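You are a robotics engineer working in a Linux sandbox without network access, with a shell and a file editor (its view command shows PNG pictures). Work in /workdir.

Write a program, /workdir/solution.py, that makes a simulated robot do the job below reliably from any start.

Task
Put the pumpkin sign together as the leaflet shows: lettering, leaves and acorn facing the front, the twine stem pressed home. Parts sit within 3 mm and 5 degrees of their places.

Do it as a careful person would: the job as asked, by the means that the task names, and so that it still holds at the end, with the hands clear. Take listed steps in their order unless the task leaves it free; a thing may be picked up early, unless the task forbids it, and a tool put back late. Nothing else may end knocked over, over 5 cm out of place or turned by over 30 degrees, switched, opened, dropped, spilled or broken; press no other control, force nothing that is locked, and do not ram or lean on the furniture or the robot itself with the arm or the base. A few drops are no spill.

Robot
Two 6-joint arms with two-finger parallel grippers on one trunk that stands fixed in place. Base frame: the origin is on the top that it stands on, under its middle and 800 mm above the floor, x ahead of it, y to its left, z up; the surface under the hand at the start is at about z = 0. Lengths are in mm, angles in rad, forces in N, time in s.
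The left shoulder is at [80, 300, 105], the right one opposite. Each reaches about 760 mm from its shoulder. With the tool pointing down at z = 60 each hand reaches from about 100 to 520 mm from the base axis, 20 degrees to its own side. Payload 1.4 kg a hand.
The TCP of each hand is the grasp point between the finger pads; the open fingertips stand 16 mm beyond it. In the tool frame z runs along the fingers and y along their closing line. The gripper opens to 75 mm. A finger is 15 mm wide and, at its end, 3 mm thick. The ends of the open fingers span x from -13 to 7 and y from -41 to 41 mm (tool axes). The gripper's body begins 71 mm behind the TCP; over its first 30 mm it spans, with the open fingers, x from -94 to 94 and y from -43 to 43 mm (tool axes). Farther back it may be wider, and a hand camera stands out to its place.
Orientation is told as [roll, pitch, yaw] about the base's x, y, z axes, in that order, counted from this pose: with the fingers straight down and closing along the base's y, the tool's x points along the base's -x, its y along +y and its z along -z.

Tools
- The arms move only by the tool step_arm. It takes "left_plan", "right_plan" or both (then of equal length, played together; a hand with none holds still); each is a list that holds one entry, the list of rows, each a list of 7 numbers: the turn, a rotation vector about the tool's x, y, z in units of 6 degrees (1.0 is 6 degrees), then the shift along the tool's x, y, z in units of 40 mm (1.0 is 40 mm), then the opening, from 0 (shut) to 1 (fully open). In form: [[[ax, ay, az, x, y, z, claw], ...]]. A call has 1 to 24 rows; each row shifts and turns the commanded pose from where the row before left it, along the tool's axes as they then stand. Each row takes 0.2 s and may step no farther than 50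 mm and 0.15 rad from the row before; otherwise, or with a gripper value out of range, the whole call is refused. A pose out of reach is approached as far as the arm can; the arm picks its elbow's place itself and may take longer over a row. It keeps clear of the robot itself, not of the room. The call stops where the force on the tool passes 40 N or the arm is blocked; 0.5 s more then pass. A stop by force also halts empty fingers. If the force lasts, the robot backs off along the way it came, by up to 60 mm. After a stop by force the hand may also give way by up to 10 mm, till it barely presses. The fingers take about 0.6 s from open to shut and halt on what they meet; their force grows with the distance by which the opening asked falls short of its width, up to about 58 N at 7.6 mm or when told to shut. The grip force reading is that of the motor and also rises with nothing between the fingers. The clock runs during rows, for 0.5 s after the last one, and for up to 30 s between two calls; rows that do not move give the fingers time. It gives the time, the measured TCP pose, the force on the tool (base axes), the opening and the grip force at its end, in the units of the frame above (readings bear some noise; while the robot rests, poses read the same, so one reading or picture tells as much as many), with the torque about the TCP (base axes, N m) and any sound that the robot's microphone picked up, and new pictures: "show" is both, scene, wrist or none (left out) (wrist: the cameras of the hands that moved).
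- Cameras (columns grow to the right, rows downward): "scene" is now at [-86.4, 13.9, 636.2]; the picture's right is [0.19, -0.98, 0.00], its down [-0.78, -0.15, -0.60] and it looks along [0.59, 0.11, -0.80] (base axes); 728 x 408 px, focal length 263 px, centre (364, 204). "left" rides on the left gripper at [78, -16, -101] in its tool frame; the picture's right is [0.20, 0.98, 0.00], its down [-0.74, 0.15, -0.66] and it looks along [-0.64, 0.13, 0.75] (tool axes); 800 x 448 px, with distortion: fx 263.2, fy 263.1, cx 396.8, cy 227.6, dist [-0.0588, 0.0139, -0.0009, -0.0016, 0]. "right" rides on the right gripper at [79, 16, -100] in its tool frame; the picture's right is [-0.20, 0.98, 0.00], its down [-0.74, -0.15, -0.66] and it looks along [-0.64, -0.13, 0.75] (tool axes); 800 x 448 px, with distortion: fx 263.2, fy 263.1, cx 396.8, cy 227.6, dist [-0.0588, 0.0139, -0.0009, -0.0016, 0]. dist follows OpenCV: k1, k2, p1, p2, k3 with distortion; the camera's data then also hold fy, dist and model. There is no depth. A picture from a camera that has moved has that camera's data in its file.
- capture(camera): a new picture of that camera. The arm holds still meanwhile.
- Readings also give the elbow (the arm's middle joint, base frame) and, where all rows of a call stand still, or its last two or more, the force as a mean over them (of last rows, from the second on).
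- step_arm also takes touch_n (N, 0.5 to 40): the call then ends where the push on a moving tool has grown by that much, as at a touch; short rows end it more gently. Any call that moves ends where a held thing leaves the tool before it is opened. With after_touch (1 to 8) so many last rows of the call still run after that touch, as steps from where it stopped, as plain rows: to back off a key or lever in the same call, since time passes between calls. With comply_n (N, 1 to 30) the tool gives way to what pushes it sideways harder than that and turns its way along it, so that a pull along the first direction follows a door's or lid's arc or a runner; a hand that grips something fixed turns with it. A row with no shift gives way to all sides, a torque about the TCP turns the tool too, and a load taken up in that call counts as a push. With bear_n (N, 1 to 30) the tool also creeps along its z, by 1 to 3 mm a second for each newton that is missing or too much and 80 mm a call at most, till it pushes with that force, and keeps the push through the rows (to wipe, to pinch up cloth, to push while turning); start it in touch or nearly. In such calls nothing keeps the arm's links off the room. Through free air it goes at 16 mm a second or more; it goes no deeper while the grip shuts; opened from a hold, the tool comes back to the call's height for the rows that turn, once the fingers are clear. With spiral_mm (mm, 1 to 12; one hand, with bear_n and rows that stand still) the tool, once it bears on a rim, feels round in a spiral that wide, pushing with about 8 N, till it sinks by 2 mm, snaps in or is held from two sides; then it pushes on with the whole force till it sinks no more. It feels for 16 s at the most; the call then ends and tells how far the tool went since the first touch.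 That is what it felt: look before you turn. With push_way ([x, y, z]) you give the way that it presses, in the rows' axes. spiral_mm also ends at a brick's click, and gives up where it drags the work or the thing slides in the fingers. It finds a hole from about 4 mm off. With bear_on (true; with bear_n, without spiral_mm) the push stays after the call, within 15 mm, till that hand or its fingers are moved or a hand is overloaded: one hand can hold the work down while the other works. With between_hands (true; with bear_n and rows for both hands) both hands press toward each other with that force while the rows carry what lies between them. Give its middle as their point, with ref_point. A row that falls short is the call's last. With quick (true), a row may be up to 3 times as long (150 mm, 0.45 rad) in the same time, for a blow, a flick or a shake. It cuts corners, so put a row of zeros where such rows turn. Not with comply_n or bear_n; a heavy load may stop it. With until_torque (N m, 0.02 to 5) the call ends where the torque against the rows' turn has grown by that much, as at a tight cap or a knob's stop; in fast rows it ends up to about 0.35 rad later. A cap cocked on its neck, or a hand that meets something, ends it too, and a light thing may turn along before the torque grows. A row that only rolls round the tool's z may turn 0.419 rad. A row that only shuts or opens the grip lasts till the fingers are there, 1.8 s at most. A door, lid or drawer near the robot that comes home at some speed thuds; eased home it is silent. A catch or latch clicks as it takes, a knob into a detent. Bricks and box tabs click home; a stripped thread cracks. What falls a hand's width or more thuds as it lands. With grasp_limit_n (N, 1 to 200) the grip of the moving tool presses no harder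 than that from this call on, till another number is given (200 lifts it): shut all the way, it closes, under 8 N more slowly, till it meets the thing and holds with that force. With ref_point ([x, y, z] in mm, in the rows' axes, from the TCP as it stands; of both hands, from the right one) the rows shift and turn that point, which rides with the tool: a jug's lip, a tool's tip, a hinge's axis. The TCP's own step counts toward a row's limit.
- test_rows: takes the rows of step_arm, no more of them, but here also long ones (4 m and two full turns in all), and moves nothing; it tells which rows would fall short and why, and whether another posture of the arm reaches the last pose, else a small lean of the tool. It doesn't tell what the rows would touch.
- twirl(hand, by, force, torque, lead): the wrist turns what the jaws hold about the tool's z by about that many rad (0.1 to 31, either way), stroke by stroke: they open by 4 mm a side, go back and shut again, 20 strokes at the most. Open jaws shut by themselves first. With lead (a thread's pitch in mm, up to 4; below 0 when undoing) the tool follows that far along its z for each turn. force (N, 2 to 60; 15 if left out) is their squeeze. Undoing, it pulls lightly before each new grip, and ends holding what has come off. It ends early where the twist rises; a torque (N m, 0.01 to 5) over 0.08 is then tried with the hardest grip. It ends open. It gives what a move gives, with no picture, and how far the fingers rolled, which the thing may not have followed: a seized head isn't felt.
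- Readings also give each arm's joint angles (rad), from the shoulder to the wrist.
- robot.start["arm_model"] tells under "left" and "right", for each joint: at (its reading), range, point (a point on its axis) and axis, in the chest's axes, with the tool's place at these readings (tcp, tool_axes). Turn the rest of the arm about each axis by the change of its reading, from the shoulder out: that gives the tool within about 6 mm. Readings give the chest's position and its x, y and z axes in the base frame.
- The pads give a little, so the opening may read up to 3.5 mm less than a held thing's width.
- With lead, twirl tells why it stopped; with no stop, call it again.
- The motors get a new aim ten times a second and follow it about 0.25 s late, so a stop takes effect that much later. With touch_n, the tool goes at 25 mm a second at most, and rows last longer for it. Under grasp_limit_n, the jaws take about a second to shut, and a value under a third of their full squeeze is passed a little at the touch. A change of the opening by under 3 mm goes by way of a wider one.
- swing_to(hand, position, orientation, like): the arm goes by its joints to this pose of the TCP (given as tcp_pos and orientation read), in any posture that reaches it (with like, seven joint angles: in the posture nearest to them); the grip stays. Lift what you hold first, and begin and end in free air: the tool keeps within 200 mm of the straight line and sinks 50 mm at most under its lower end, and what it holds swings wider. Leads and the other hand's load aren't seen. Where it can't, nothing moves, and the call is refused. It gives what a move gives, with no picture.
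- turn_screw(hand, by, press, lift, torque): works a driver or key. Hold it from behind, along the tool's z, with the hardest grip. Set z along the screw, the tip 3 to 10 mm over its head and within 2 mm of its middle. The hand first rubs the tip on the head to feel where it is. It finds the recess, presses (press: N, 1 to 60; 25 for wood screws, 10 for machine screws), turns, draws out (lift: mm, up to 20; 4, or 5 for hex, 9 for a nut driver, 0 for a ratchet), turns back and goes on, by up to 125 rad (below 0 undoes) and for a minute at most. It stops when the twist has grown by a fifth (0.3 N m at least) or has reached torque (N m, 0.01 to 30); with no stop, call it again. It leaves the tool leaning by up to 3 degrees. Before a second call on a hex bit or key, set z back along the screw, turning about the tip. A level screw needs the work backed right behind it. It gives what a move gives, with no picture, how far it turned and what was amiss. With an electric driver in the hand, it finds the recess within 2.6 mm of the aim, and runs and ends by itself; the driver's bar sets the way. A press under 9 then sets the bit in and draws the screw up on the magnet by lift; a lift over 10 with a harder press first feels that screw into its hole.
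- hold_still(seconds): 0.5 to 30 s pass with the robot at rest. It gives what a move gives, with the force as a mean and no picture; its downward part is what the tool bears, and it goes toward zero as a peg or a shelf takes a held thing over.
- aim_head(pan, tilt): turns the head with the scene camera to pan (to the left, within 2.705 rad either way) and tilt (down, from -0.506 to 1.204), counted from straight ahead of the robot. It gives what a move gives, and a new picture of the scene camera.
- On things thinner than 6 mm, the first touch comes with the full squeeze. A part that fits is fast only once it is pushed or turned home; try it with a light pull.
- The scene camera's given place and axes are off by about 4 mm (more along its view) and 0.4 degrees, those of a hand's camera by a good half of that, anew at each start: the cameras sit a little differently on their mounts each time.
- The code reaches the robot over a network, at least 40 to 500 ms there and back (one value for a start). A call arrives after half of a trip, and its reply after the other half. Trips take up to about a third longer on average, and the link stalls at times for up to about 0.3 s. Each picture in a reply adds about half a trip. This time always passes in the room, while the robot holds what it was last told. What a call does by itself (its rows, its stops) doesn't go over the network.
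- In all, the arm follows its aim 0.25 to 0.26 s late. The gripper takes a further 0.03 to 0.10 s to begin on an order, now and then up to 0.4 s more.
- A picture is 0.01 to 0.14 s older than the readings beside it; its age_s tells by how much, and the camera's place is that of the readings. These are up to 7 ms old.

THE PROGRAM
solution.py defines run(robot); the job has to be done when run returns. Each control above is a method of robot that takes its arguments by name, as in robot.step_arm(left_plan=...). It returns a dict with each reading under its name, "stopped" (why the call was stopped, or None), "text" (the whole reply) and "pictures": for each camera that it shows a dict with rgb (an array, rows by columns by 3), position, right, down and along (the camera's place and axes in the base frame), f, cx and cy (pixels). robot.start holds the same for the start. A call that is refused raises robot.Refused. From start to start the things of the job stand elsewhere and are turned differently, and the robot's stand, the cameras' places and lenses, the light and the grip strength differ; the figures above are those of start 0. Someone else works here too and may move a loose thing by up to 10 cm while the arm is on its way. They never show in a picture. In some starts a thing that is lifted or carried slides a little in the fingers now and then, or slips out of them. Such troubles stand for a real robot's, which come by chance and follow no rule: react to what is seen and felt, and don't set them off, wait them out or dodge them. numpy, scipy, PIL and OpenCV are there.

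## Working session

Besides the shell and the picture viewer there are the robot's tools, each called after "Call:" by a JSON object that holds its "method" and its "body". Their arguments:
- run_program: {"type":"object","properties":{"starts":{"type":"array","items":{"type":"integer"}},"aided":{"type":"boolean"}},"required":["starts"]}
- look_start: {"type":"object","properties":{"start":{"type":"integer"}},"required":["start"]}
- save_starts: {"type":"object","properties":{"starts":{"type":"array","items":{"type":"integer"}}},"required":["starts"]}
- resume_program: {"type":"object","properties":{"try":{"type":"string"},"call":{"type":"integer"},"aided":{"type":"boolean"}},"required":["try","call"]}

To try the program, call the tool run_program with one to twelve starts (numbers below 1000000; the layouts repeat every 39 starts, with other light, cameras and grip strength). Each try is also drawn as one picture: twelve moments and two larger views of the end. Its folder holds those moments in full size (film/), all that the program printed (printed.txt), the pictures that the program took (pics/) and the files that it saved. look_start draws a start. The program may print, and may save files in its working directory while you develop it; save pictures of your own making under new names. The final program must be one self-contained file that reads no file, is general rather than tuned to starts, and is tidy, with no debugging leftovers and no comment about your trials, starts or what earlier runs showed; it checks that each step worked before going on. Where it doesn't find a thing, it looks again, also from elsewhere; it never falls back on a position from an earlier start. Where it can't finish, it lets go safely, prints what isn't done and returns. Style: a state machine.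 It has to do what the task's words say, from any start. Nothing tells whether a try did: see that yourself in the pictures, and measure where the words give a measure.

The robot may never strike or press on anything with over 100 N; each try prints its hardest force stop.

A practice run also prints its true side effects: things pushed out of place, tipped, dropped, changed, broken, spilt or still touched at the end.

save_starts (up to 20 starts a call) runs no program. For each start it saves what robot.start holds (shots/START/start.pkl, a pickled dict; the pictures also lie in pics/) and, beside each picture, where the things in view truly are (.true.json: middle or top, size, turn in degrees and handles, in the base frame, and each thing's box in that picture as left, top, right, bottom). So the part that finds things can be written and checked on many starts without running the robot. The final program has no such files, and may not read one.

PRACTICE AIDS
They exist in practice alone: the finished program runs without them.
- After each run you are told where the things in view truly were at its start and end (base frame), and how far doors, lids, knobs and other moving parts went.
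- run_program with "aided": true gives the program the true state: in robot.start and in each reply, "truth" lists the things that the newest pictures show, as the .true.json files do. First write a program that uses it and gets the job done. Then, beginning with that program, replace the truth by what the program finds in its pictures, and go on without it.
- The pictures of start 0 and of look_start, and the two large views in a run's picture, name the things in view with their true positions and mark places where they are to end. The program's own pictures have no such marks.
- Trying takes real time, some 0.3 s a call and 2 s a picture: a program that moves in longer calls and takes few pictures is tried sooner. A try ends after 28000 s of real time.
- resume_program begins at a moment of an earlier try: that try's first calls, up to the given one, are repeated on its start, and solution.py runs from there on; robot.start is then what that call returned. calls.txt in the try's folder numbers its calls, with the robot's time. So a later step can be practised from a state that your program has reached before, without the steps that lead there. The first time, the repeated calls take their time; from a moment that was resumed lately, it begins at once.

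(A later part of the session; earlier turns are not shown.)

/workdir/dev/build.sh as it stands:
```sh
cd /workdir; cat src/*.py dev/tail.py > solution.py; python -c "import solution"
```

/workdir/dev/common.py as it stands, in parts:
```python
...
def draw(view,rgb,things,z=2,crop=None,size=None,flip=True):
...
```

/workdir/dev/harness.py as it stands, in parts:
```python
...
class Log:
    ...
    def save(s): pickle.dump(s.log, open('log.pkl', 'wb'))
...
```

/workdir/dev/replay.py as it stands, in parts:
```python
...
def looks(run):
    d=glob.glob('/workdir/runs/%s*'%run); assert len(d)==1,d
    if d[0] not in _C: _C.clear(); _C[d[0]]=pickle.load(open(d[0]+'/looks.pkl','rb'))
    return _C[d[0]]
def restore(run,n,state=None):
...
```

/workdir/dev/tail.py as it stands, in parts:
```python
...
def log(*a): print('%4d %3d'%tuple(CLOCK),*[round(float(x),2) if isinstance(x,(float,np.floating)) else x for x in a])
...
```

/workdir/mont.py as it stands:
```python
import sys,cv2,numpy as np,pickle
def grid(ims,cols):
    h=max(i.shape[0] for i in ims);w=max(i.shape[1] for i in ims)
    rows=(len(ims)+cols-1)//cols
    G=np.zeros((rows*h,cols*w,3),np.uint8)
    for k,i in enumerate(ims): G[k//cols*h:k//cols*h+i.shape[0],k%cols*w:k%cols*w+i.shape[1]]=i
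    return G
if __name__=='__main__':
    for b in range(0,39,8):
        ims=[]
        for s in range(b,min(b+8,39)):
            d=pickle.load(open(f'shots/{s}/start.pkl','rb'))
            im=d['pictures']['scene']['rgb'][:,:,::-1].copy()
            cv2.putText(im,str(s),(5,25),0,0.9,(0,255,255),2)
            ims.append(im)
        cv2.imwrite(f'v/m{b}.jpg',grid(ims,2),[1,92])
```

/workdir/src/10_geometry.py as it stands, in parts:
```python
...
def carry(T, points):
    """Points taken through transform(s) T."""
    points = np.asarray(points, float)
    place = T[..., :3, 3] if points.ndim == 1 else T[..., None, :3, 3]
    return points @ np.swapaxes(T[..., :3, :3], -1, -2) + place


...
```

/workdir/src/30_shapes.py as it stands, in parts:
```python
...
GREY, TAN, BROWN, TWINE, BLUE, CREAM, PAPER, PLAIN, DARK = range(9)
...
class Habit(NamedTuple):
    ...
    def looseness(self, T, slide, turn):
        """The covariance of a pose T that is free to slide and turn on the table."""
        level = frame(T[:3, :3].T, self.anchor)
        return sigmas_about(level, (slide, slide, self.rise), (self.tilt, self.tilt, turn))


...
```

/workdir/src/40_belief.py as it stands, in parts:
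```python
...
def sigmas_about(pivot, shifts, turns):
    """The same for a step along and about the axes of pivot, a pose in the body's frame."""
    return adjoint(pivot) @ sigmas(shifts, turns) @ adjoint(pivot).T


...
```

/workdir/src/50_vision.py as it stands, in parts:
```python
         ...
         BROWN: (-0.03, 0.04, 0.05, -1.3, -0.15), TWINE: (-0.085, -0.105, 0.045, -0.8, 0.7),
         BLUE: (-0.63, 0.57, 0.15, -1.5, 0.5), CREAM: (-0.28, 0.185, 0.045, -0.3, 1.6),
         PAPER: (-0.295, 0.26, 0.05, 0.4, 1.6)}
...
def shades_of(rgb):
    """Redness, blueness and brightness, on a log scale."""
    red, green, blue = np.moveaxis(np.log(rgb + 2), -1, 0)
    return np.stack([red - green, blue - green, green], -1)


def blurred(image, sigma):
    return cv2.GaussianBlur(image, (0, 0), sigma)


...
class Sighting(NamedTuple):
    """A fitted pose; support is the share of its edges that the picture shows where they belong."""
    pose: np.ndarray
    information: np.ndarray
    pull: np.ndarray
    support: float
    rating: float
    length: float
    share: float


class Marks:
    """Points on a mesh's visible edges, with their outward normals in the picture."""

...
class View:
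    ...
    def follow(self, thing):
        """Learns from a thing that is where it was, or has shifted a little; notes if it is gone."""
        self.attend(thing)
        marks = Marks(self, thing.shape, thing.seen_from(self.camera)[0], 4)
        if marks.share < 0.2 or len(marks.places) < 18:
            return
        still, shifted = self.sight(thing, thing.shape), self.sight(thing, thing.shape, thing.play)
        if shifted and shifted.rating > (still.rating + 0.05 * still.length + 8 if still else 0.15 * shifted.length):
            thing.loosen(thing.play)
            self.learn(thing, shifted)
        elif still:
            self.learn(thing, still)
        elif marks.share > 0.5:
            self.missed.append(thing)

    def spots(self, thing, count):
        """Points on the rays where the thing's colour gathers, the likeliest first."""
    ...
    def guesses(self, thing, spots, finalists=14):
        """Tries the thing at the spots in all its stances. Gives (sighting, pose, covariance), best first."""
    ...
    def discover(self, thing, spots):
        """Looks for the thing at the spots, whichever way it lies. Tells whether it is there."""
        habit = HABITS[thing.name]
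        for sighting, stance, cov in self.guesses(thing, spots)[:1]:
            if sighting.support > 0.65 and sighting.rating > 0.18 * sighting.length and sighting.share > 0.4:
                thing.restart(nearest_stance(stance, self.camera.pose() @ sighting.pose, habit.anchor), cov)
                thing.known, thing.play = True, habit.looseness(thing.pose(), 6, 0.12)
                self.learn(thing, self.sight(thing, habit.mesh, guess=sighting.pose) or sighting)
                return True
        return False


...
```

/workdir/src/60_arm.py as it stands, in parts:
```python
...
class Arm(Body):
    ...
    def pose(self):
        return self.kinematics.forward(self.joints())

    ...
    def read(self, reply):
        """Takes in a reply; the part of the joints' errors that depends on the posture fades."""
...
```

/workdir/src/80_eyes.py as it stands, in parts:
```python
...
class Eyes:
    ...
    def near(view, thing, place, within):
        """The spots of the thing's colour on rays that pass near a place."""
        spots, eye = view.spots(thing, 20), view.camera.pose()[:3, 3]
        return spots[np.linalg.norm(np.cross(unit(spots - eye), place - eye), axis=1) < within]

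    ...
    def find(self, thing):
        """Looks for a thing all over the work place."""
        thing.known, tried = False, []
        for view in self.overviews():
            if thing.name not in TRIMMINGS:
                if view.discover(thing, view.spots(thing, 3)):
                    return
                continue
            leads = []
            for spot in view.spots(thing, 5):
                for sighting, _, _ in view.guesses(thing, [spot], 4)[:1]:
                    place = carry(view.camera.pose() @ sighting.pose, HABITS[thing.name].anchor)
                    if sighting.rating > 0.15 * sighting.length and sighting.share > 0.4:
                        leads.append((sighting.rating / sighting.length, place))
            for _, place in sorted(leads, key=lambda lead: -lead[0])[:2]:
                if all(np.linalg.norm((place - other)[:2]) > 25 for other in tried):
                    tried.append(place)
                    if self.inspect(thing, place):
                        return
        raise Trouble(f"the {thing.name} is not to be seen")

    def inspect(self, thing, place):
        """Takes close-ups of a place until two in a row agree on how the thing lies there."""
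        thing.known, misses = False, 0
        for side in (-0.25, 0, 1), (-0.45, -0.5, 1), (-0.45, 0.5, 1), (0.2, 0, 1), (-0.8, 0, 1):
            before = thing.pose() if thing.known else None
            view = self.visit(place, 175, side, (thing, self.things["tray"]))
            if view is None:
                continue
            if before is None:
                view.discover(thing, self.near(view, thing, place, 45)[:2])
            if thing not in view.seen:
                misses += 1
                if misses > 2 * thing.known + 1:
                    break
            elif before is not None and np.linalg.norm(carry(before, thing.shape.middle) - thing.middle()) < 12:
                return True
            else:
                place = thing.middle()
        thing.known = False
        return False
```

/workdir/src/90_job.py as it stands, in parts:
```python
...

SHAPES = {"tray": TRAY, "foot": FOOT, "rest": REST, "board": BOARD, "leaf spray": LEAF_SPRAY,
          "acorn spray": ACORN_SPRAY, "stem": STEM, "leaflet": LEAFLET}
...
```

View /workdir/v/a.jpg

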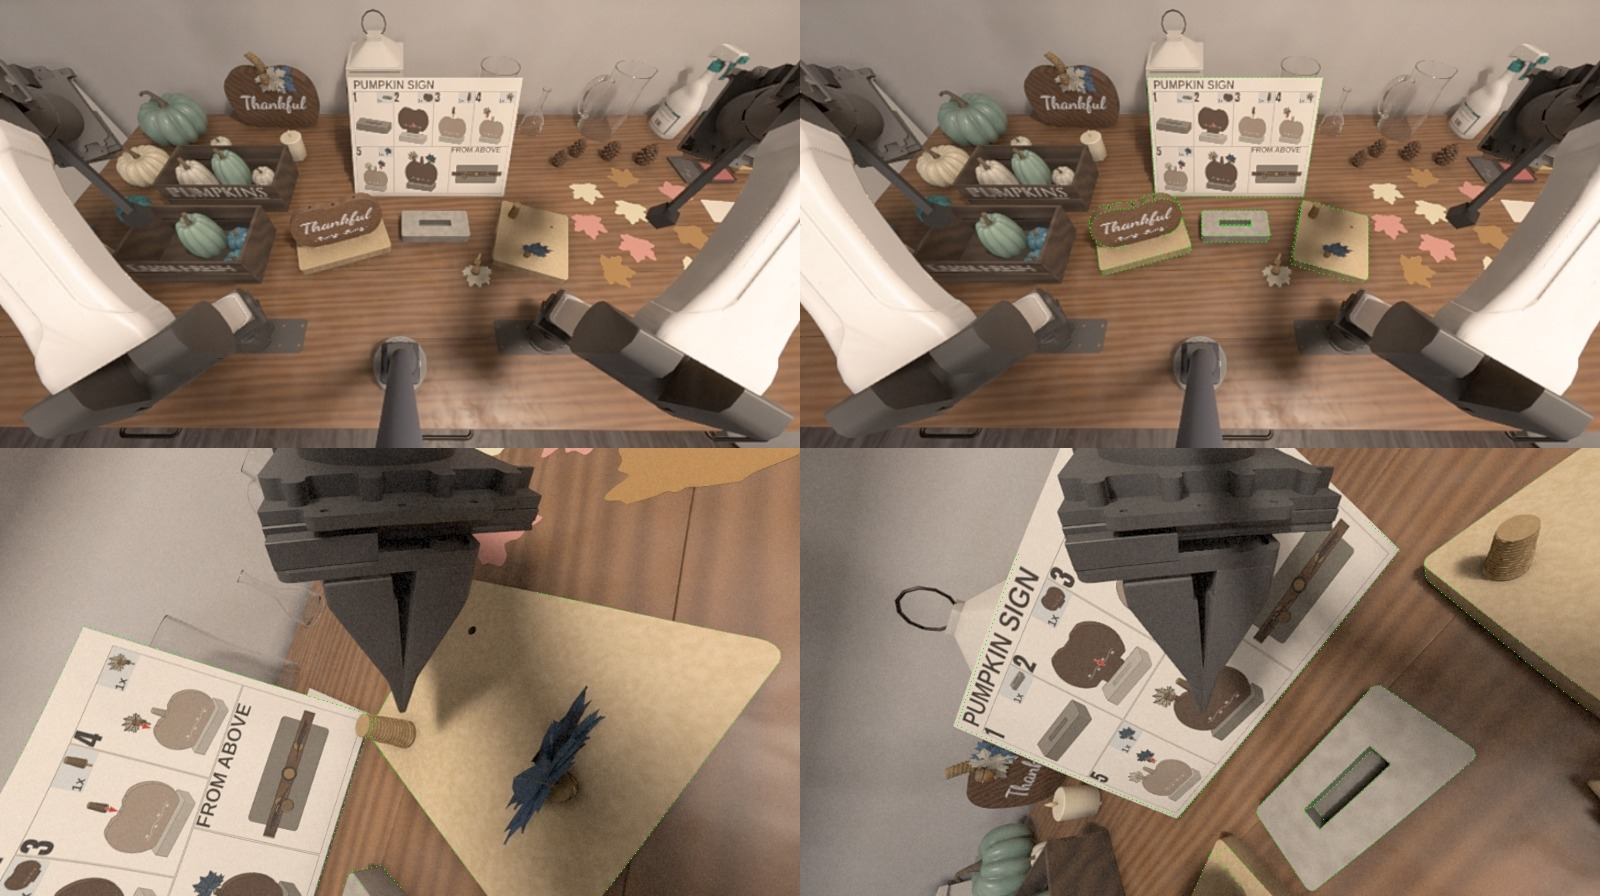

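```bash
cd /workdir; cat > dev/p1.py <<'EOF'
exec(open('/workdir/dev/replay.py').read())
ims=[]
for n in (4,5,9):
    job,view,rgb=restore('012',n); t=job.things['leaf spray']
    sp=view.spots(t,5)
    s=view.guesses(t,sp[:1])[0][0]; print(s.support,s.rating,s.length,view.camera.pose()@s.pose)
    sh=shades_of(blurred(rgb.astype('f4'),.8))-view.camera.wood
    m=(sh[...,1]-sh[...,0])>0.8; print(np.percentile(sh[m],[10,50,90],axis=0), np.percentile(view.tints[BLUE][m],[10,50,90]))
    c=carry(view.camera.pose()@s.pose,(9,0,30))
    ims.append(draw(view,rgb,[(t.shape,s.pose)],3,c,(500,500)))
    ims.append(draw(view,np.repeat(view.tints[BLUE][...,None]*255,3,2),[],3,c,(500,500)))
save(grid_(ims[::2]+ims[1::2],3))
EOF
python dev/p1.py
```

```text
0.71721995 59.3647254669237 453.0 [[  -0.313    0.95     0.017  240.51 ]
 [  -0.95    -0.313    0.01  -297.885]
 [   0.015   -0.013    1.      20.451]
 [   0.       0.       0.       1.   ]]
[[-0.654  0.447 -1.872]
 [-0.556  0.553 -1.141]
 [-0.433  0.639 -0.726]] [0.149 0.755 0.968]
0.8667943 75.38292966901336 465.0 [[  -0.318    0.948    0.006  238.796]
 [  -0.948   -0.318    0.003 -296.953]
 [   0.005   -0.005    1.      24.918]
 [   0.       0.       0.       1.   ]]
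[[-0.674  0.475 -1.173]
 [-0.599  0.574 -0.709]
 [-0.452  0.629 -0.288]] [0.337 0.906 0.987]
0.40950236 76.40793207567577 226.0 [[  -0.057   -0.947   -0.316  247.045]
 [   0.272    0.29    -0.918 -286.034]
 [   0.961   -0.138    0.241   11.906]
 [   0.       0.       0.       1.   ]]
[[-0.615  0.405 -2.692]
 [-0.488  0.478 -0.245]
 [-0.375  0.58  -0.092]] [0.    0.454 0.97 ]
```

View /workdir/v/a.jpg

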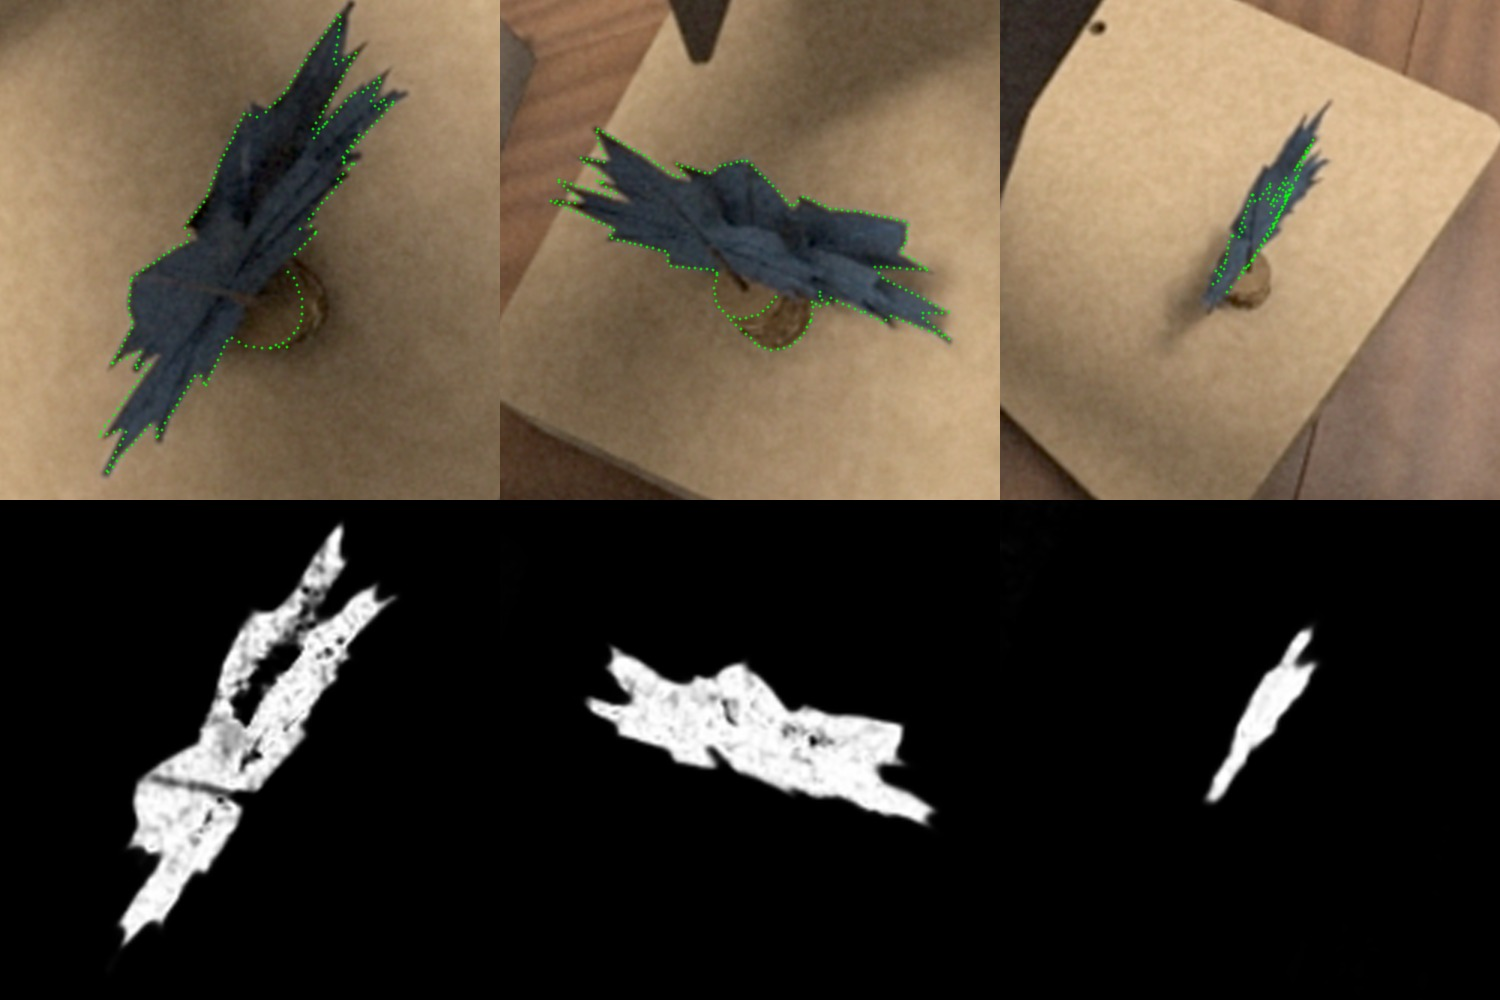

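```bash
cd /workdir; python - <<'EOF'
import re
def sub(f,a,b,n=1):
    s=open(f).read(); assert s.count(a)>=1,(f,a); open(f,'w').write(s.replace(a,b) if n==0 else s.replace(a,b,n))
open('dev/ed.py','w').write('''def sub(f,a,b,n=1):
    import glob
    f=glob.glob('/workdir/src/%s*'%f)[0] if f[0].isdigit() else f
    s=open(f).read(); assert s.count(a)>=1,(f,a); assert n==0 or s.count(a)==1,('many',f,a); open(f,'w').write(s.replace(a,b))
''')
exec(open('dev/ed.py').read())
sub('30','''        return sigmas_about(level, (slide, slide, self.rise), (self.tilt, self.tilt, turn))''','''        rise, tilt = (min(self.rise, 0.5), min(self.tilt, 0.04)) if T[2, 2] > 0.99 else (self.rise, self.tilt)
        return sigmas_about(level, (slide, slide, rise), (tilt, tilt, turn))''')
sub('50','''BLUE: (-0.63, 0.57, 0.15, -1.5, 0.5)''','''BLUE: (-0.61, 0.56, 0.15, -1.9, 0.5)''')
sub('50','''    length: float
    share: float
''','''    length: float
    share: float

    def convincing(self):
        return self.share > 0.4 and self.support > 0.65 and self.support + self.rating / self.length > 0.88
''')
sub('50','''            if sighting.support > 0.65 and sighting.rating > 0.18 * sighting.length and sighting.share > 0.4:''','''            if sighting.convincing():''')
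sub('50','''        if shifted and shifted.rating > (still.rating + 0.05 * still.length + 8 if still else 0.15 * shifted.length):''','''        if shifted and shifted.convincing() and (not still or shifted.rating > still.rating + 0.05 * still.length + 8):''')
sub('80','''for side in (-0.25, 0, 1), (-0.45, -0.5, 1), (-0.45, 0.5, 1), (0.2, 0, 1), (-0.8, 0, 1):''','''for side in (-0.6, 0, 1), (-0.4, -0.7, 1), (-0.4, 0.7, 1), (0.1, 0, 1), (-1.2, 0, 1):''')
sub('80','''if sighting.rating > 0.15 * sighting.length and sighting.share > 0.4:''','''if sighting.rating > 0.02 * sighting.length and sighting.share > 0.4:''')
EOF
sh dev/build.sh
```

```text
(no output)
```

Call:
{"method": "run_program", "body": {"starts": [0]}}

```text
start 0: the program ran to its end; ended at 96 s after 43 calls; force stops 0; side effects: none; picture: runs/013_start0/film.png
truly, at the start (base frame, mm): slotted sign foot middle [329.0, -88.0, 16.0], turned 90.0 degrees; pumpkin-shaped sign board middle [287.0, 144.0, 87.0], turned -72.0 degrees; acorn spray middle [206.0, -184.0, 13.0], turned 64.0 degrees; leaf spray middle [236.0, -309.0, 51.0], turned -108.0 degrees; twine stem middle [358.0, -292.0, 39.0], turned -18.0 degrees; mini pumpkin middle [280.0, 395.0, 36.0], turned -5.0 degrees; sign trimmings board middle [293.0, -328.0, 13.0], turned -108.0 degrees; mini pumpkin middle [217.0, 380.0, 36.0], turned 118.0 degrees; mini pumpkin middle [427.0, 380.0, 36.0], turned -47.0 degrees; tall foam gourd middle [270.0, 467.0, 75.0], turned -76.0 degrees; sign rest middle [287.0, 145.0, 14.0], turned -72.0 degrees; wooden crate middle [250.0, 460.0, 55.0], turned 0.0 degrees; mini pumpkin middle [490.0, 395.0, 36.0], turned 141.0 degrees; wooden crate middle [460.0, 460.0, 55.0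], turned 0.0 degrees; fabric maple leaf middle [352.0, -502.0, 0.0], its own corners [[369.0, -542.0, 0.0], [373.0, -464.0, 0.0], [329.0, -458.0, 0.0], [324.0, -543.0, 0.0]], 100% lying open; sign leaflet middle [538.0, -82.0, 133.0], turned -90.0 degrees
truly, at the end (base frame, mm): slotted sign foot middle [329.0, -88.0, 16.0], turned 90.0 degrees; pumpkin-shaped sign board middle [287.0, 144.0, 87.0], turned -72.0 degrees; acorn spray middle [206.0, -184.0, 13.0], turned 64.0 degrees; leaf spray middle [236.0, -309.0, 51.0], turned -108.0 degrees; twine stem middle [358.0, -292.0, 39.0], turned -18.0 degrees; fabric maple leaf middle [282.0, -601.0, 0.0], its own corners [[284.0, -645.0, 0.0], [316.0, -572.0, 0.0], [276.0, -551.0, 0.0], [242.0, -630.0, 0.0]], 100% lying open; fabric maple leaf middle [215.0, -513.0, 0.0], its own corners [[256.0, -499.0, 0.0], [178.0, -489.0, 0.0], [169.0, -533.0, 0.0], [254.0, -544.0, 0.0]], 100% lying open; fabric maple leaf middle [397.0, -637.0, 0.0], its own corners [[402.0, -681.0, 0.0], [429.0, -607.0, 0.0], [388.0, -588.0, 0.0], [358.0, -668.0, 0.0]], 100% lying open; fabric maple leaf middle [352.0, -502.0, 0.0], its own corners [[369.0, -542.0, 0.0], [373.0, -464.0, 0.0], [329.0, -458.0, 0.0], [324.0, -543.0, 0.0]], 100% lying open; fabric maple leaf middle [467.0, -535.0, 0.0], its own corners [[488.0, -574.0, 0.0], [485.0, -495.0, 0.0], [440.0, -494.0, 0.0], [443.0, -579.0, 0.0]], 100% lying open; tall foam gourd middle [270.0, 467.0, 75.0], turned -76.0 degrees; fabric maple leaf middle [515.0, -669.0, 0.0], its own corners [[482.0, -640.0, 0.0], [512.0, -713.0, 0.0], [555.0, -698.0, 0.0], [522.0, -619.0, 0.0]], 100% lying open; right bench drawer middle [107.0, -703.0, -131.0], slid to 0.0 (shut 0.0, open 360.0);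 wooden crate middle [250.0, 460.0, 55.0], turned 0.0 degrees; mini pumpkin middle [217.0, 380.0, 36.0], turned 118.0 degrees; mini pumpkin middle [280.0, 395.0, 36.0], turned -5.0 degrees
truly, parts that move: middle bench drawer slides from 0 (shut) to 360 (open) mm: 0 at the start, 0 to 0 on the way, 0 at the end; lantern door turns from 0 (shut) to 120 (open) degrees: 0 at the start, 0 to 0 on the way, 0 at the end; right bench drawer slides from 0 (shut) to 360 (open) mm: 0 at the start, 0 to 0 on the way, 0 at the end
   0   0 STATE wake None
   4   7    look 0 left  
   8  15    look 1 right  
   9  18 STATE survey None
  11  19    look 2 scene  
  13  23    look 3 scene tray:0.82/0.45/0.3 foot:0.92/0.55/0.3 rest:0.99/0.56/0.3 board:0.86/0.15/0.4 leafl:1.00/0.70/0.6 
  16  31    look 4 right tray:0.98/0.55/6.5 leafl:0.97/0.61/13.7 
  19  41    look 5 right tray:0.91/0.49/2.4 foot:0.97/0.35/2.1 rest:0.99/0.36/1.8 leafl:0.96/0.67/2.7 
  23  53    look 6 right tray:1.00/0.71/2.8 leafl:1.00/0.76/2.7 
  26  59    look 7 right tray:1.00/0.58/1.6 
  29  63    look 8 right tray:0.99/0.46/1.6 foot:0.90/0.58/2.6 leafl:0.89/0.73/2.8 
  32  68    look 9 right tray:0.91/0.49/0.2 foot:0.99/0.44/1.2 leafl:1.00/0.73/1.9 
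  35  75    look 10 right tray:0.96/0.25/1.9 
  39  85    look 11 right foot:1.00/0.68/3.7 rest:0.79/0.30/5.5 board:0.88/0.23/4.8 leafl:1.00/0.81/4.5 
  43  95    look 12 right tray:0.81/0.19/0.8 
the leaf spray is not to be seen
  43  95 real 122.89
```

```bash
cd /workdir; ls runs | tail -3; cat > dev/p1.py <<'EOF'
exec(open('/workdir/dev/replay.py').read())
ims=[]
for n in (4,5):
    job,view,rgb=restore('013',n); t=job.things['leaf spray']
    sp=view.spots(t,5); print(n,view.camera.pose()[:3,3],sp)
    G=view.guesses(t,sp[:1])
    for s,T,_ in G[:4]: print(s.support,s.rating,s.length,s.share,s.convincing(),(view.camera.pose()@s.pose)[2])
    s=G[0][0]
    c=carry(view.camera.pose()@s.pose,(9,0,30))
    ims.append(draw(view,rgb,[(t.shape,s.pose)],3,c,(500,500)))
save(grid_(ims,3))
EOF
python dev/p1.py
```

```text
011_start9
012_start0
013_start0
4 [ 195.091 -319.819  182.787] [[ 236. -308.   67.]]
0.78272766 79.0471912880875 519.0 0.9961977186311787 True [ 0.017 -0.001  1.    25.055]
0.7900143 76.53415077663661 522.0 0.9961977186311787 True [ 0.018 -0.002  1.    25.038]
0.785318 68.53784820714563 471.0 0.9536679536679536 True [ 0.042 -0.01   0.999 24.031]
0.7555905 61.182097077238325 522.0 0.9924242424242424 False [ 0.029 -0.005  1.    24.949]
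5 [ 187.277 -404.39   164.484] [[ 228. -324.   67.]]
0.52198327 46.47769127960444 414.0 0.7484848484848485 False [-0.803 -0.235  0.548 20.703]
0.58087665 34.636396755912244 530.0 0.8388349514563107 False [ 0.597 -0.101  0.796  4.526]
0.6627227 32.37103373086646 436.0 0.8966074313408724 False [0.422 0.129 0.898 7.644]
0.6172031 27.053398082236804 268.0 0.6464435146443515 False [ 0.92  -0.159  0.359  7.312]
```

View /workdir/v/a.jpg

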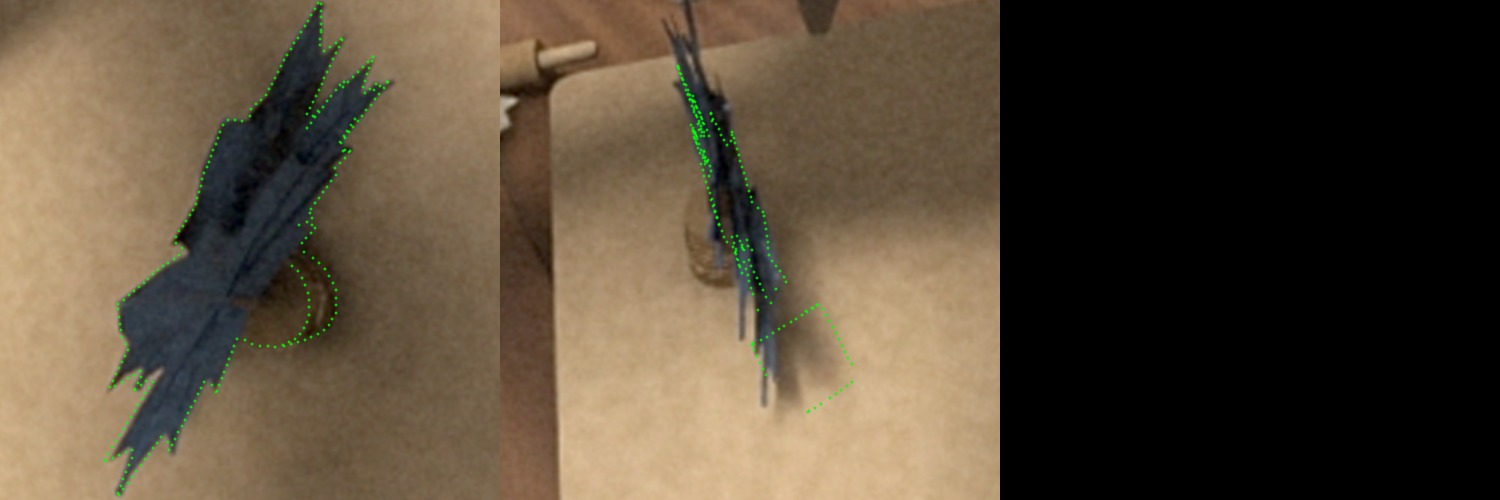

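```bash
cd /workdir; cat > dev/p1.py <<'EOF'
exec(open('/workdir/dev/replay.py').read())
job,view,rgb=restore('013',4); t=job.things['leaf spray']
sp=view.spots(t,5)
for k in range(6):
    t0=time.time(); G=view.guesses(t,sp[:1]); print(['%.2f/%.0f/%.0f/%.2f'%(s.support,s.rating,s.length,(view.camera.pose()@s.pose)[2,2]) for s,T,_ in G[:4]],time.time()-t0)
print(looks('013')[1][5]['things']['leaf spray'][0])
EOF
python dev/p1.py
```

```text
['0.78/79/519/1.00', '0.79/77/522/1.00', '0.79/69/471/1.00', '0.76/61/522/1.00'] 2.635897159576416
['0.79/75/510/1.00', '0.48/49/300/0.15', '0.75/48/513/1.00', '0.55/46/226/0.83'] 2.5385243892669678
['0.78/78/516/1.00', '0.80/73/510/1.00', '0.74/65/528/1.00', '0.37/17/428/-0.03'] 2.518472909927368
['0.79/77/513/1.00', '0.78/75/516/1.00', '0.80/69/510/1.00', '0.75/55/507/1.00'] 2.2390217781066895
['0.80/75/510/1.00', '0.77/70/492/1.00', '0.48/55/459/0.86', '0.50/29/284/0.23'] 1.9885671138763428
['0.79/77/516/1.00', '0.78/76/519/1.00', '0.75/51/516/1.00', '0.40/41/453/0.61'] 2.118600368499756
False
```

```bash
cd /workdir; python - <<'EOF'
exec(open('dev/ed.py').read())
sub('80','''self.near(view, thing, place, 45)[:2])''','''self.near(view, thing, place, 80)[:2])''')
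sub('80','''        thing.known, misses = False, 0
''','''        thing.known, misses = False, 0
        log("inspect", thing.name, place)
''')
sub('80','''if misses > 2 * thing.known + 1:''','''if misses > 2 * thing.known + 2:''')
sub('50','''            if sighting.convincing():''','''            log("   discover", thing.name, sighting.support, sighting.rating / sighting.length, sighting.share, carry(self.camera.pose() @ sighting.pose, habit.anchor), (self.camera.pose() @ sighting.pose)[2, :3])
            if sighting.convincing():''')
EOF
grep -n "def log" dev/common.py || echo "def log(*a): pass" >> dev/common.py; sh dev/build.sh
```

```text
(no output)
```

Call:
{"method": "run_program", "body": {"starts": [0]}}

```text
start 0: the program ran to its end; ended at 295 s after 134 calls; force stops 0; side effects: sg board is still touched; picture: runs/014_start0/film.png
truly, at the start (base frame, mm): slotted sign foot middle [329.0, -88.0, 16.0], turned 90.0 degrees; pumpkin-shaped sign board middle [287.0, 144.0, 87.0], turned -72.0 degrees; acorn spray middle [206.0, -184.0, 13.0], turned 64.0 degrees; leaf spray middle [236.0, -309.0, 51.0], turned -108.0 degrees; twine stem middle [358.0, -292.0, 39.0], turned -18.0 degrees; mini pumpkin middle [280.0, 395.0, 36.0], turned -5.0 degrees; sign trimmings board middle [293.0, -328.0, 13.0], turned -108.0 degrees; mini pumpkin middle [217.0, 380.0, 36.0], turned 118.0 degrees; mini pumpkin middle [427.0, 380.0, 36.0], turned -47.0 degrees; tall foam gourd middle [270.0, 467.0, 75.0], turned -76.0 degrees; sign rest middle [287.0, 145.0, 14.0], turned -72.0 degrees; wooden crate middle [250.0, 460.0, 55.0], turned 0.0 degrees; mini pumpkin middle [490.0, 395.0, 36.0], turned 141.0 degrees; wooden crate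 middle [460.0, 460.0, 55.0], turned 0.0 degrees; fabric maple leaf middle [352.0, -502.0, 0.0], its own corners [[369.0, -542.0, 0.0], [373.0, -464.0, 0.0], [329.0, -458.0, 0.0], [324.0, -543.0, 0.0]], 100% lying open; sign leaflet middle [538.0, -82.0, 133.0], turned -90.0 degrees
truly, at the end (base frame, mm): slotted sign foot middle [176.0, 5.0, 16.0], turned 90.0 degrees; pumpkin-shaped sign board middle [174.0, 6.0, 130.0], turned -89.0 degrees; acorn spray middle [206.0, -184.0, 13.0], turned 64.0 degrees; leaf spray middle [236.0, -309.0, 51.0], turned -108.0 degrees; twine stem middle [358.0, -292.0, 39.0], turned -18.0 degrees; sign rest middle [286.0, 145.0, 14.0], turned -72.0 degrees; middle bench drawer middle [107.0, -90.0, -131.0], slid to 0.0 (shut 0.0, open 360.0); sign trimmings board middle [293.0, -328.0, 13.0], turned -108.0 degrees; fabric maple leaf middle [215.0, -513.0, 0.0], its own corners [[256.0, -499.0, 0.0], [178.0, -489.0, 0.0], [169.0, -533.0, 0.0], [254.0, -544.0, 0.0]], 100% lying open; sign leaflet middle [538.0, -82.0, 133.0], turned -90.0 degrees; fabric maple leaf middle [352.0, -502.0, 0.0], its own corners [[369.0, -542.0, 0.0], [373.0, -464.0, 0.0], [329.0, -458.0, 0.0], [324.0, -543.0, 0.0]], 100% lying open; fabric maple leaf middle [282.0, -601.0, 0.0], its own corners [[284.0, -645.0, 0.0], [316.0, -572.0, 0.0], [276.0, -551.0, 0.0], [242.0, -630.0, 0.0]], 100% lying open; mini pumpkin middle [217.0, 380.0, 36.0], turned 118.0 degrees; mini pumpkin middle [280.0, 395.0, 36.0], turned -5.0 degrees; fabric maple leaf middle [467.0, -535.0, 0.0], its own corners [[488.0, -574.0, 0.0], [485.0, -495.0, 0.0], [440.0, -494.0, 0.0], [443.0, -579.0, 0.0]], 100% lying open; fabric maple leaf middle [397.0, -637.0, 0.0], its own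 corners [[402.0, -681.0, 0.0], [429.0, -607.0, 0.0], [388.0, -588.0, 0.0], [358.0, -668.0, 0.0]], 100% lying open
truly, parts that move: lantern door turns from 0 (shut) to 120 (open) degrees: 0 at the start, 0 to 0 on the way, 0 at the end; middle bench drawer slides from 0 (shut) to 360 (open) mm: 0 at the start, 0 to 0 on the way, 0 at the end
46.96]
  50 162    look 14 right tray:0.99/0.74/0.6 foot:0.93/0.43/1.0 rest:0.94/0.25/0.8 leafl:0.99/0.76/0.6 
  50 162    discover stem 0.95 0.45 1.0 [ 355.54 -291.06   46.91] [-0. -0.  1.]
  53 169    look 15 right tray:0.99/0.85/2.5 foot:0.94/0.24/2.0 leaf:0.84/0.14/2.2 acorn:0.82/0.13/1.9 stem:0.90/0.35/2.4 leafl:0.96/0.91/2.5 
  53 169 STATE choose None
  53 169 STATE fetch foot
  57 180    look 16 right tray:0.92/0.34/1.2 foot:0.97/0.47/1.1 leaf:0.92/0.19/1.1 acorn:0.91/0.27/1.1 stem:0.95/0.25/1.1 leafl:0.98/0.81/0.6 
  64 192    look 17 right foot:0.97/0.56/1.4 
  68 196    look 18 right foot:0.92/0.48/0.8 
  72 201 take right foot width 29.2 miss [-0.04 -0.32  1.68  0.    0.   -0.  ]
  75 204 lifted [-0.38  1.07  5.85] [-5.5 -4.5 -9.4] 29.2
  77 205    look 19 right foot:0.86/0.41/1.8 
  77 205 STATE deliver foot
  89 218    look 20 right foot:0.94/0.45/0.1 rest:0.84/0.14/3.4 leafl:1.00/0.98/1.8 
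  94 224 set down [-4.82  2.61  5.47  0.01  0.02  0.  ] [ 1.7  5.4 -2.1]
  99 229    look 21 right foot:0.89/0.58/2.6 rest:0.88/0.20/2.8 leafl:1.00/0.96/1.4 
  99 229 STATE choose foot
  99 229 STATE fetch board
 104 241    look 22 left rest:0.92/0.53/7.4 board:0.94/0.26/6.6 leafl:0.99/0.69/15.7 
 111 253    discover leaf spray 0.71 0.17 0.86 [ 226.7  -313.14   58.47] [ 0.24 -0.09  0.97]
 111 253    discover acorn spray 0.55 0.18 0.88 [189.83 -73.33  33.16] [-0.38  0.89 -0.26]
 111 253    look 23 left tray:0.82/0.21/6.8 foot:0.84/0.46/3.6 rest:0.98/0.70/3.3 board:0.87/0.14/3.0 leafl:0.97/0.66/6.2 leaf:0.62/0.09/14.1 MISSED leaf spray,acorn spray
 115 263    discover leaf spray 0.58 0.28 0.61 [ 226.53 -451.68   26.7 ] [0.92 0.05 0.4 ]
 115 263    discover acorn spray 0.67 0.21 0.89 [187.67 -69.01  37.  ] [-0.35  0.92  0.18]
 115 263    look 24 left tray:0.87/0.22/1.5 foot:0.97/0.36/1.2 rest:1.00/0.77/1.0 board:0.75/0.09/0.8 leafl:0.99/0.62/0.9 acorn:0.68/0.20/103.9 MISSED leaf spray,acorn spray
 118 276 take left board width 17.7 miss [ 0.74 -0.16  0.22  0.    0.   -0.  ]
 122 279 lifted [-2.14  1.99 20.21] [-4.2  1.4 -6.3] 17.7
 124 281    discover leaf spray 0.67 0.16 0.92 [ 229.42 -289.38   66.95] [-0.01  0.    1.  ]
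 124 281    look 25 left tray:0.86/0.22/0.9 foot:0.98/0.35/0.4 board:0.87/0.18/4.0 acorn:0.73/0.19/4.8 leafl:0.99/0.56/0.7 MISSED leaf spray
 124 281 STATE deliver board
 132 292    look 26 left leafl:1.00/0.46/1.4 MISSED board
 134 294    look 27 left leafl:1.00/0.43/0.4 MISSED board
the board is not where it should be
 134 294 real 487.26
```

```bash
cd /workdir; head -32 runs/014_start0/printed.txt | cut -c1-200; cat > dev/show.py <<'EOF'
exec(open('/workdir/dev/replay.py').read())
run=sys.argv[1]; ims=[]
for a in sys.argv[2:]:
    n,*rest=a.split(':'); job,view,rgb=restore(run,int(n))
    if rest:
        t=[t for k,t in job.things.items() if k.startswith(rest[0])][0]; z=float(rest[1]) if len(rest)>1 else 3
        im=draw(view,rgb,job.things.values(),z,carry(t.pose(),t.shape.middle*(t.name!='stem')*(len(rest)<3)),(800,448))
    else: im=cv2.resize(draw(view,rgb,job.things.values(),2),(800,448),interpolation=cv2.INTER_AREA)
    cv2.putText(im,a,(5,20),0,.6,(255,255,0),2); ims.append(im)
save(grid_(ims,2))
EOF
python dev/show.py 014 17 19 20 24 25 26
```

```text
   0   0 STATE wake None
   4   7    look 0 left  
   8  15    look 1 right  
   9  18 STATE survey None
  11  19    look 2 scene  
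  11  19    discover foot 0.92 0.55 1.0 [330.01 -87.23  24.51] [0. 0. 1.]
  11  19    discover tray 0.82 0.44 0.99 [ 293.43 -327.59   20.53] [0. 0. 1.]
  11  19    discover rest 0.91 0.35 1.0 [265.   137.63  18.87] [-0.  0.  1.]
  11  19    discover leaflet 0.97 0.68 1.0 [516.51 -79.73 131.8 ] [ 0.01 -0.5   0.87]
  13  23    look 3 scene tray:0.83/0.45/0.3 foot:0.92/0.55/0.3 rest:0.99/0.55/0.3 board:0.87/0.15/0.4 leafl:1.00/0.70/0.6 
  13  23 inspect leaf spray [265.52 372.4   50.98]
  13  23 inspect leaf spray [ 243.7  -321.15   32.63]
  16  33    look 4 right tray:0.97/0.51/7.6 leafl:0.80/0.61/16.2 
  16  33    discover leaf spray 0.87 0.36 0.98 [ 237.42 -306.68   66.58] [ 0.01 -0.01  1.  ]
  20  44    look 5 right tray:0.95/0.54/3.6 foot:0.97/0.41/3.9 rest:0.95/0.38/5.1 board:0.91/0.20/4.9 leaf:0.79/0.18/3.3 leafl:0.96/0.83/3.8 
  23  49    look 6 scene tray:0.82/0.45/0.0 foot:0.92/0.55/0.1 rest:0.99/0.54/0.1 board:0.87/0.15/0.1 leafl:1.00/0.71/0.4 
  23  49 inspect acorn spray [590.9  339.72  50.16]
  23  49 inspect acorn spray [463.11 562.87  23.8 ]
  26  65    look 7 right tray:0.99/0.56/3.2 leaf:0.79/0.06/3.0 leafl:1.00/0.76/3.5 
  29  82    look 8 right tray:1.00/0.70/1.9 
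  32 101    look 9 right tray:1.00/0.39/2.8 foot:0.98/0.66/3.4 leafl:1.00/0.79/3.1 MISSED leaf spray
  32 101 inspect acorn spray [ 191.49 -176.96    4.57]
  35 120    look 10 right tray:0.87/0.35/2.0 foot:0.87/0.41/3.0 rest:0.92/0.34/4.7 board:0.92/0.25/4.3 leafl:1.00/0.81/3.6 
  35 120    discover acorn spray 0.86 0.45 1.0 [ 190.6  -176.82    2.83] [ 0.02 -0.99 -0.15]
  40 141    look 11 left tray:0.80/0.33/6.9 foot:0.94/0.43/1.4 leaf:0.95/0.16/8.1 acorn:0.82/0.21/7.4 
  44 152    look 12 scene tray:0.82/0.46/0.8 foot:0.92/0.57/1.8 rest:0.97/0.55/1.8 board:0.87/0.15/1.8 leafl:1.00/0.73/1.6 
  47 158    look 13 right tray:1.00/0.67/1.0 leafl:0.96/0.65/0.6 
  47 158 inspect stem [ 355.13 -290.53   46.96]
  50 162    look 14 right tray:0.99/0.74/0.6 foot:0.93/0.43/1.0 rest:0.94/0.25/0.8 leafl:0.99/0.76/0.6 
  50 162    discover stem 0.95 0.45 1.0 [ 355.54 -291.06   46.91] [-0. -0.  1.]
  53 169    look 15 right tray:0.99/0.85/2.5 foot:0.94/0.24/2.0 leaf:0.84/0.14/2.2 acorn:0.82/0.13/1.9 stem:0.90/0.35/2.4 leafl:0.96/0.91/2.5 
  53 169 STATE choose None
```

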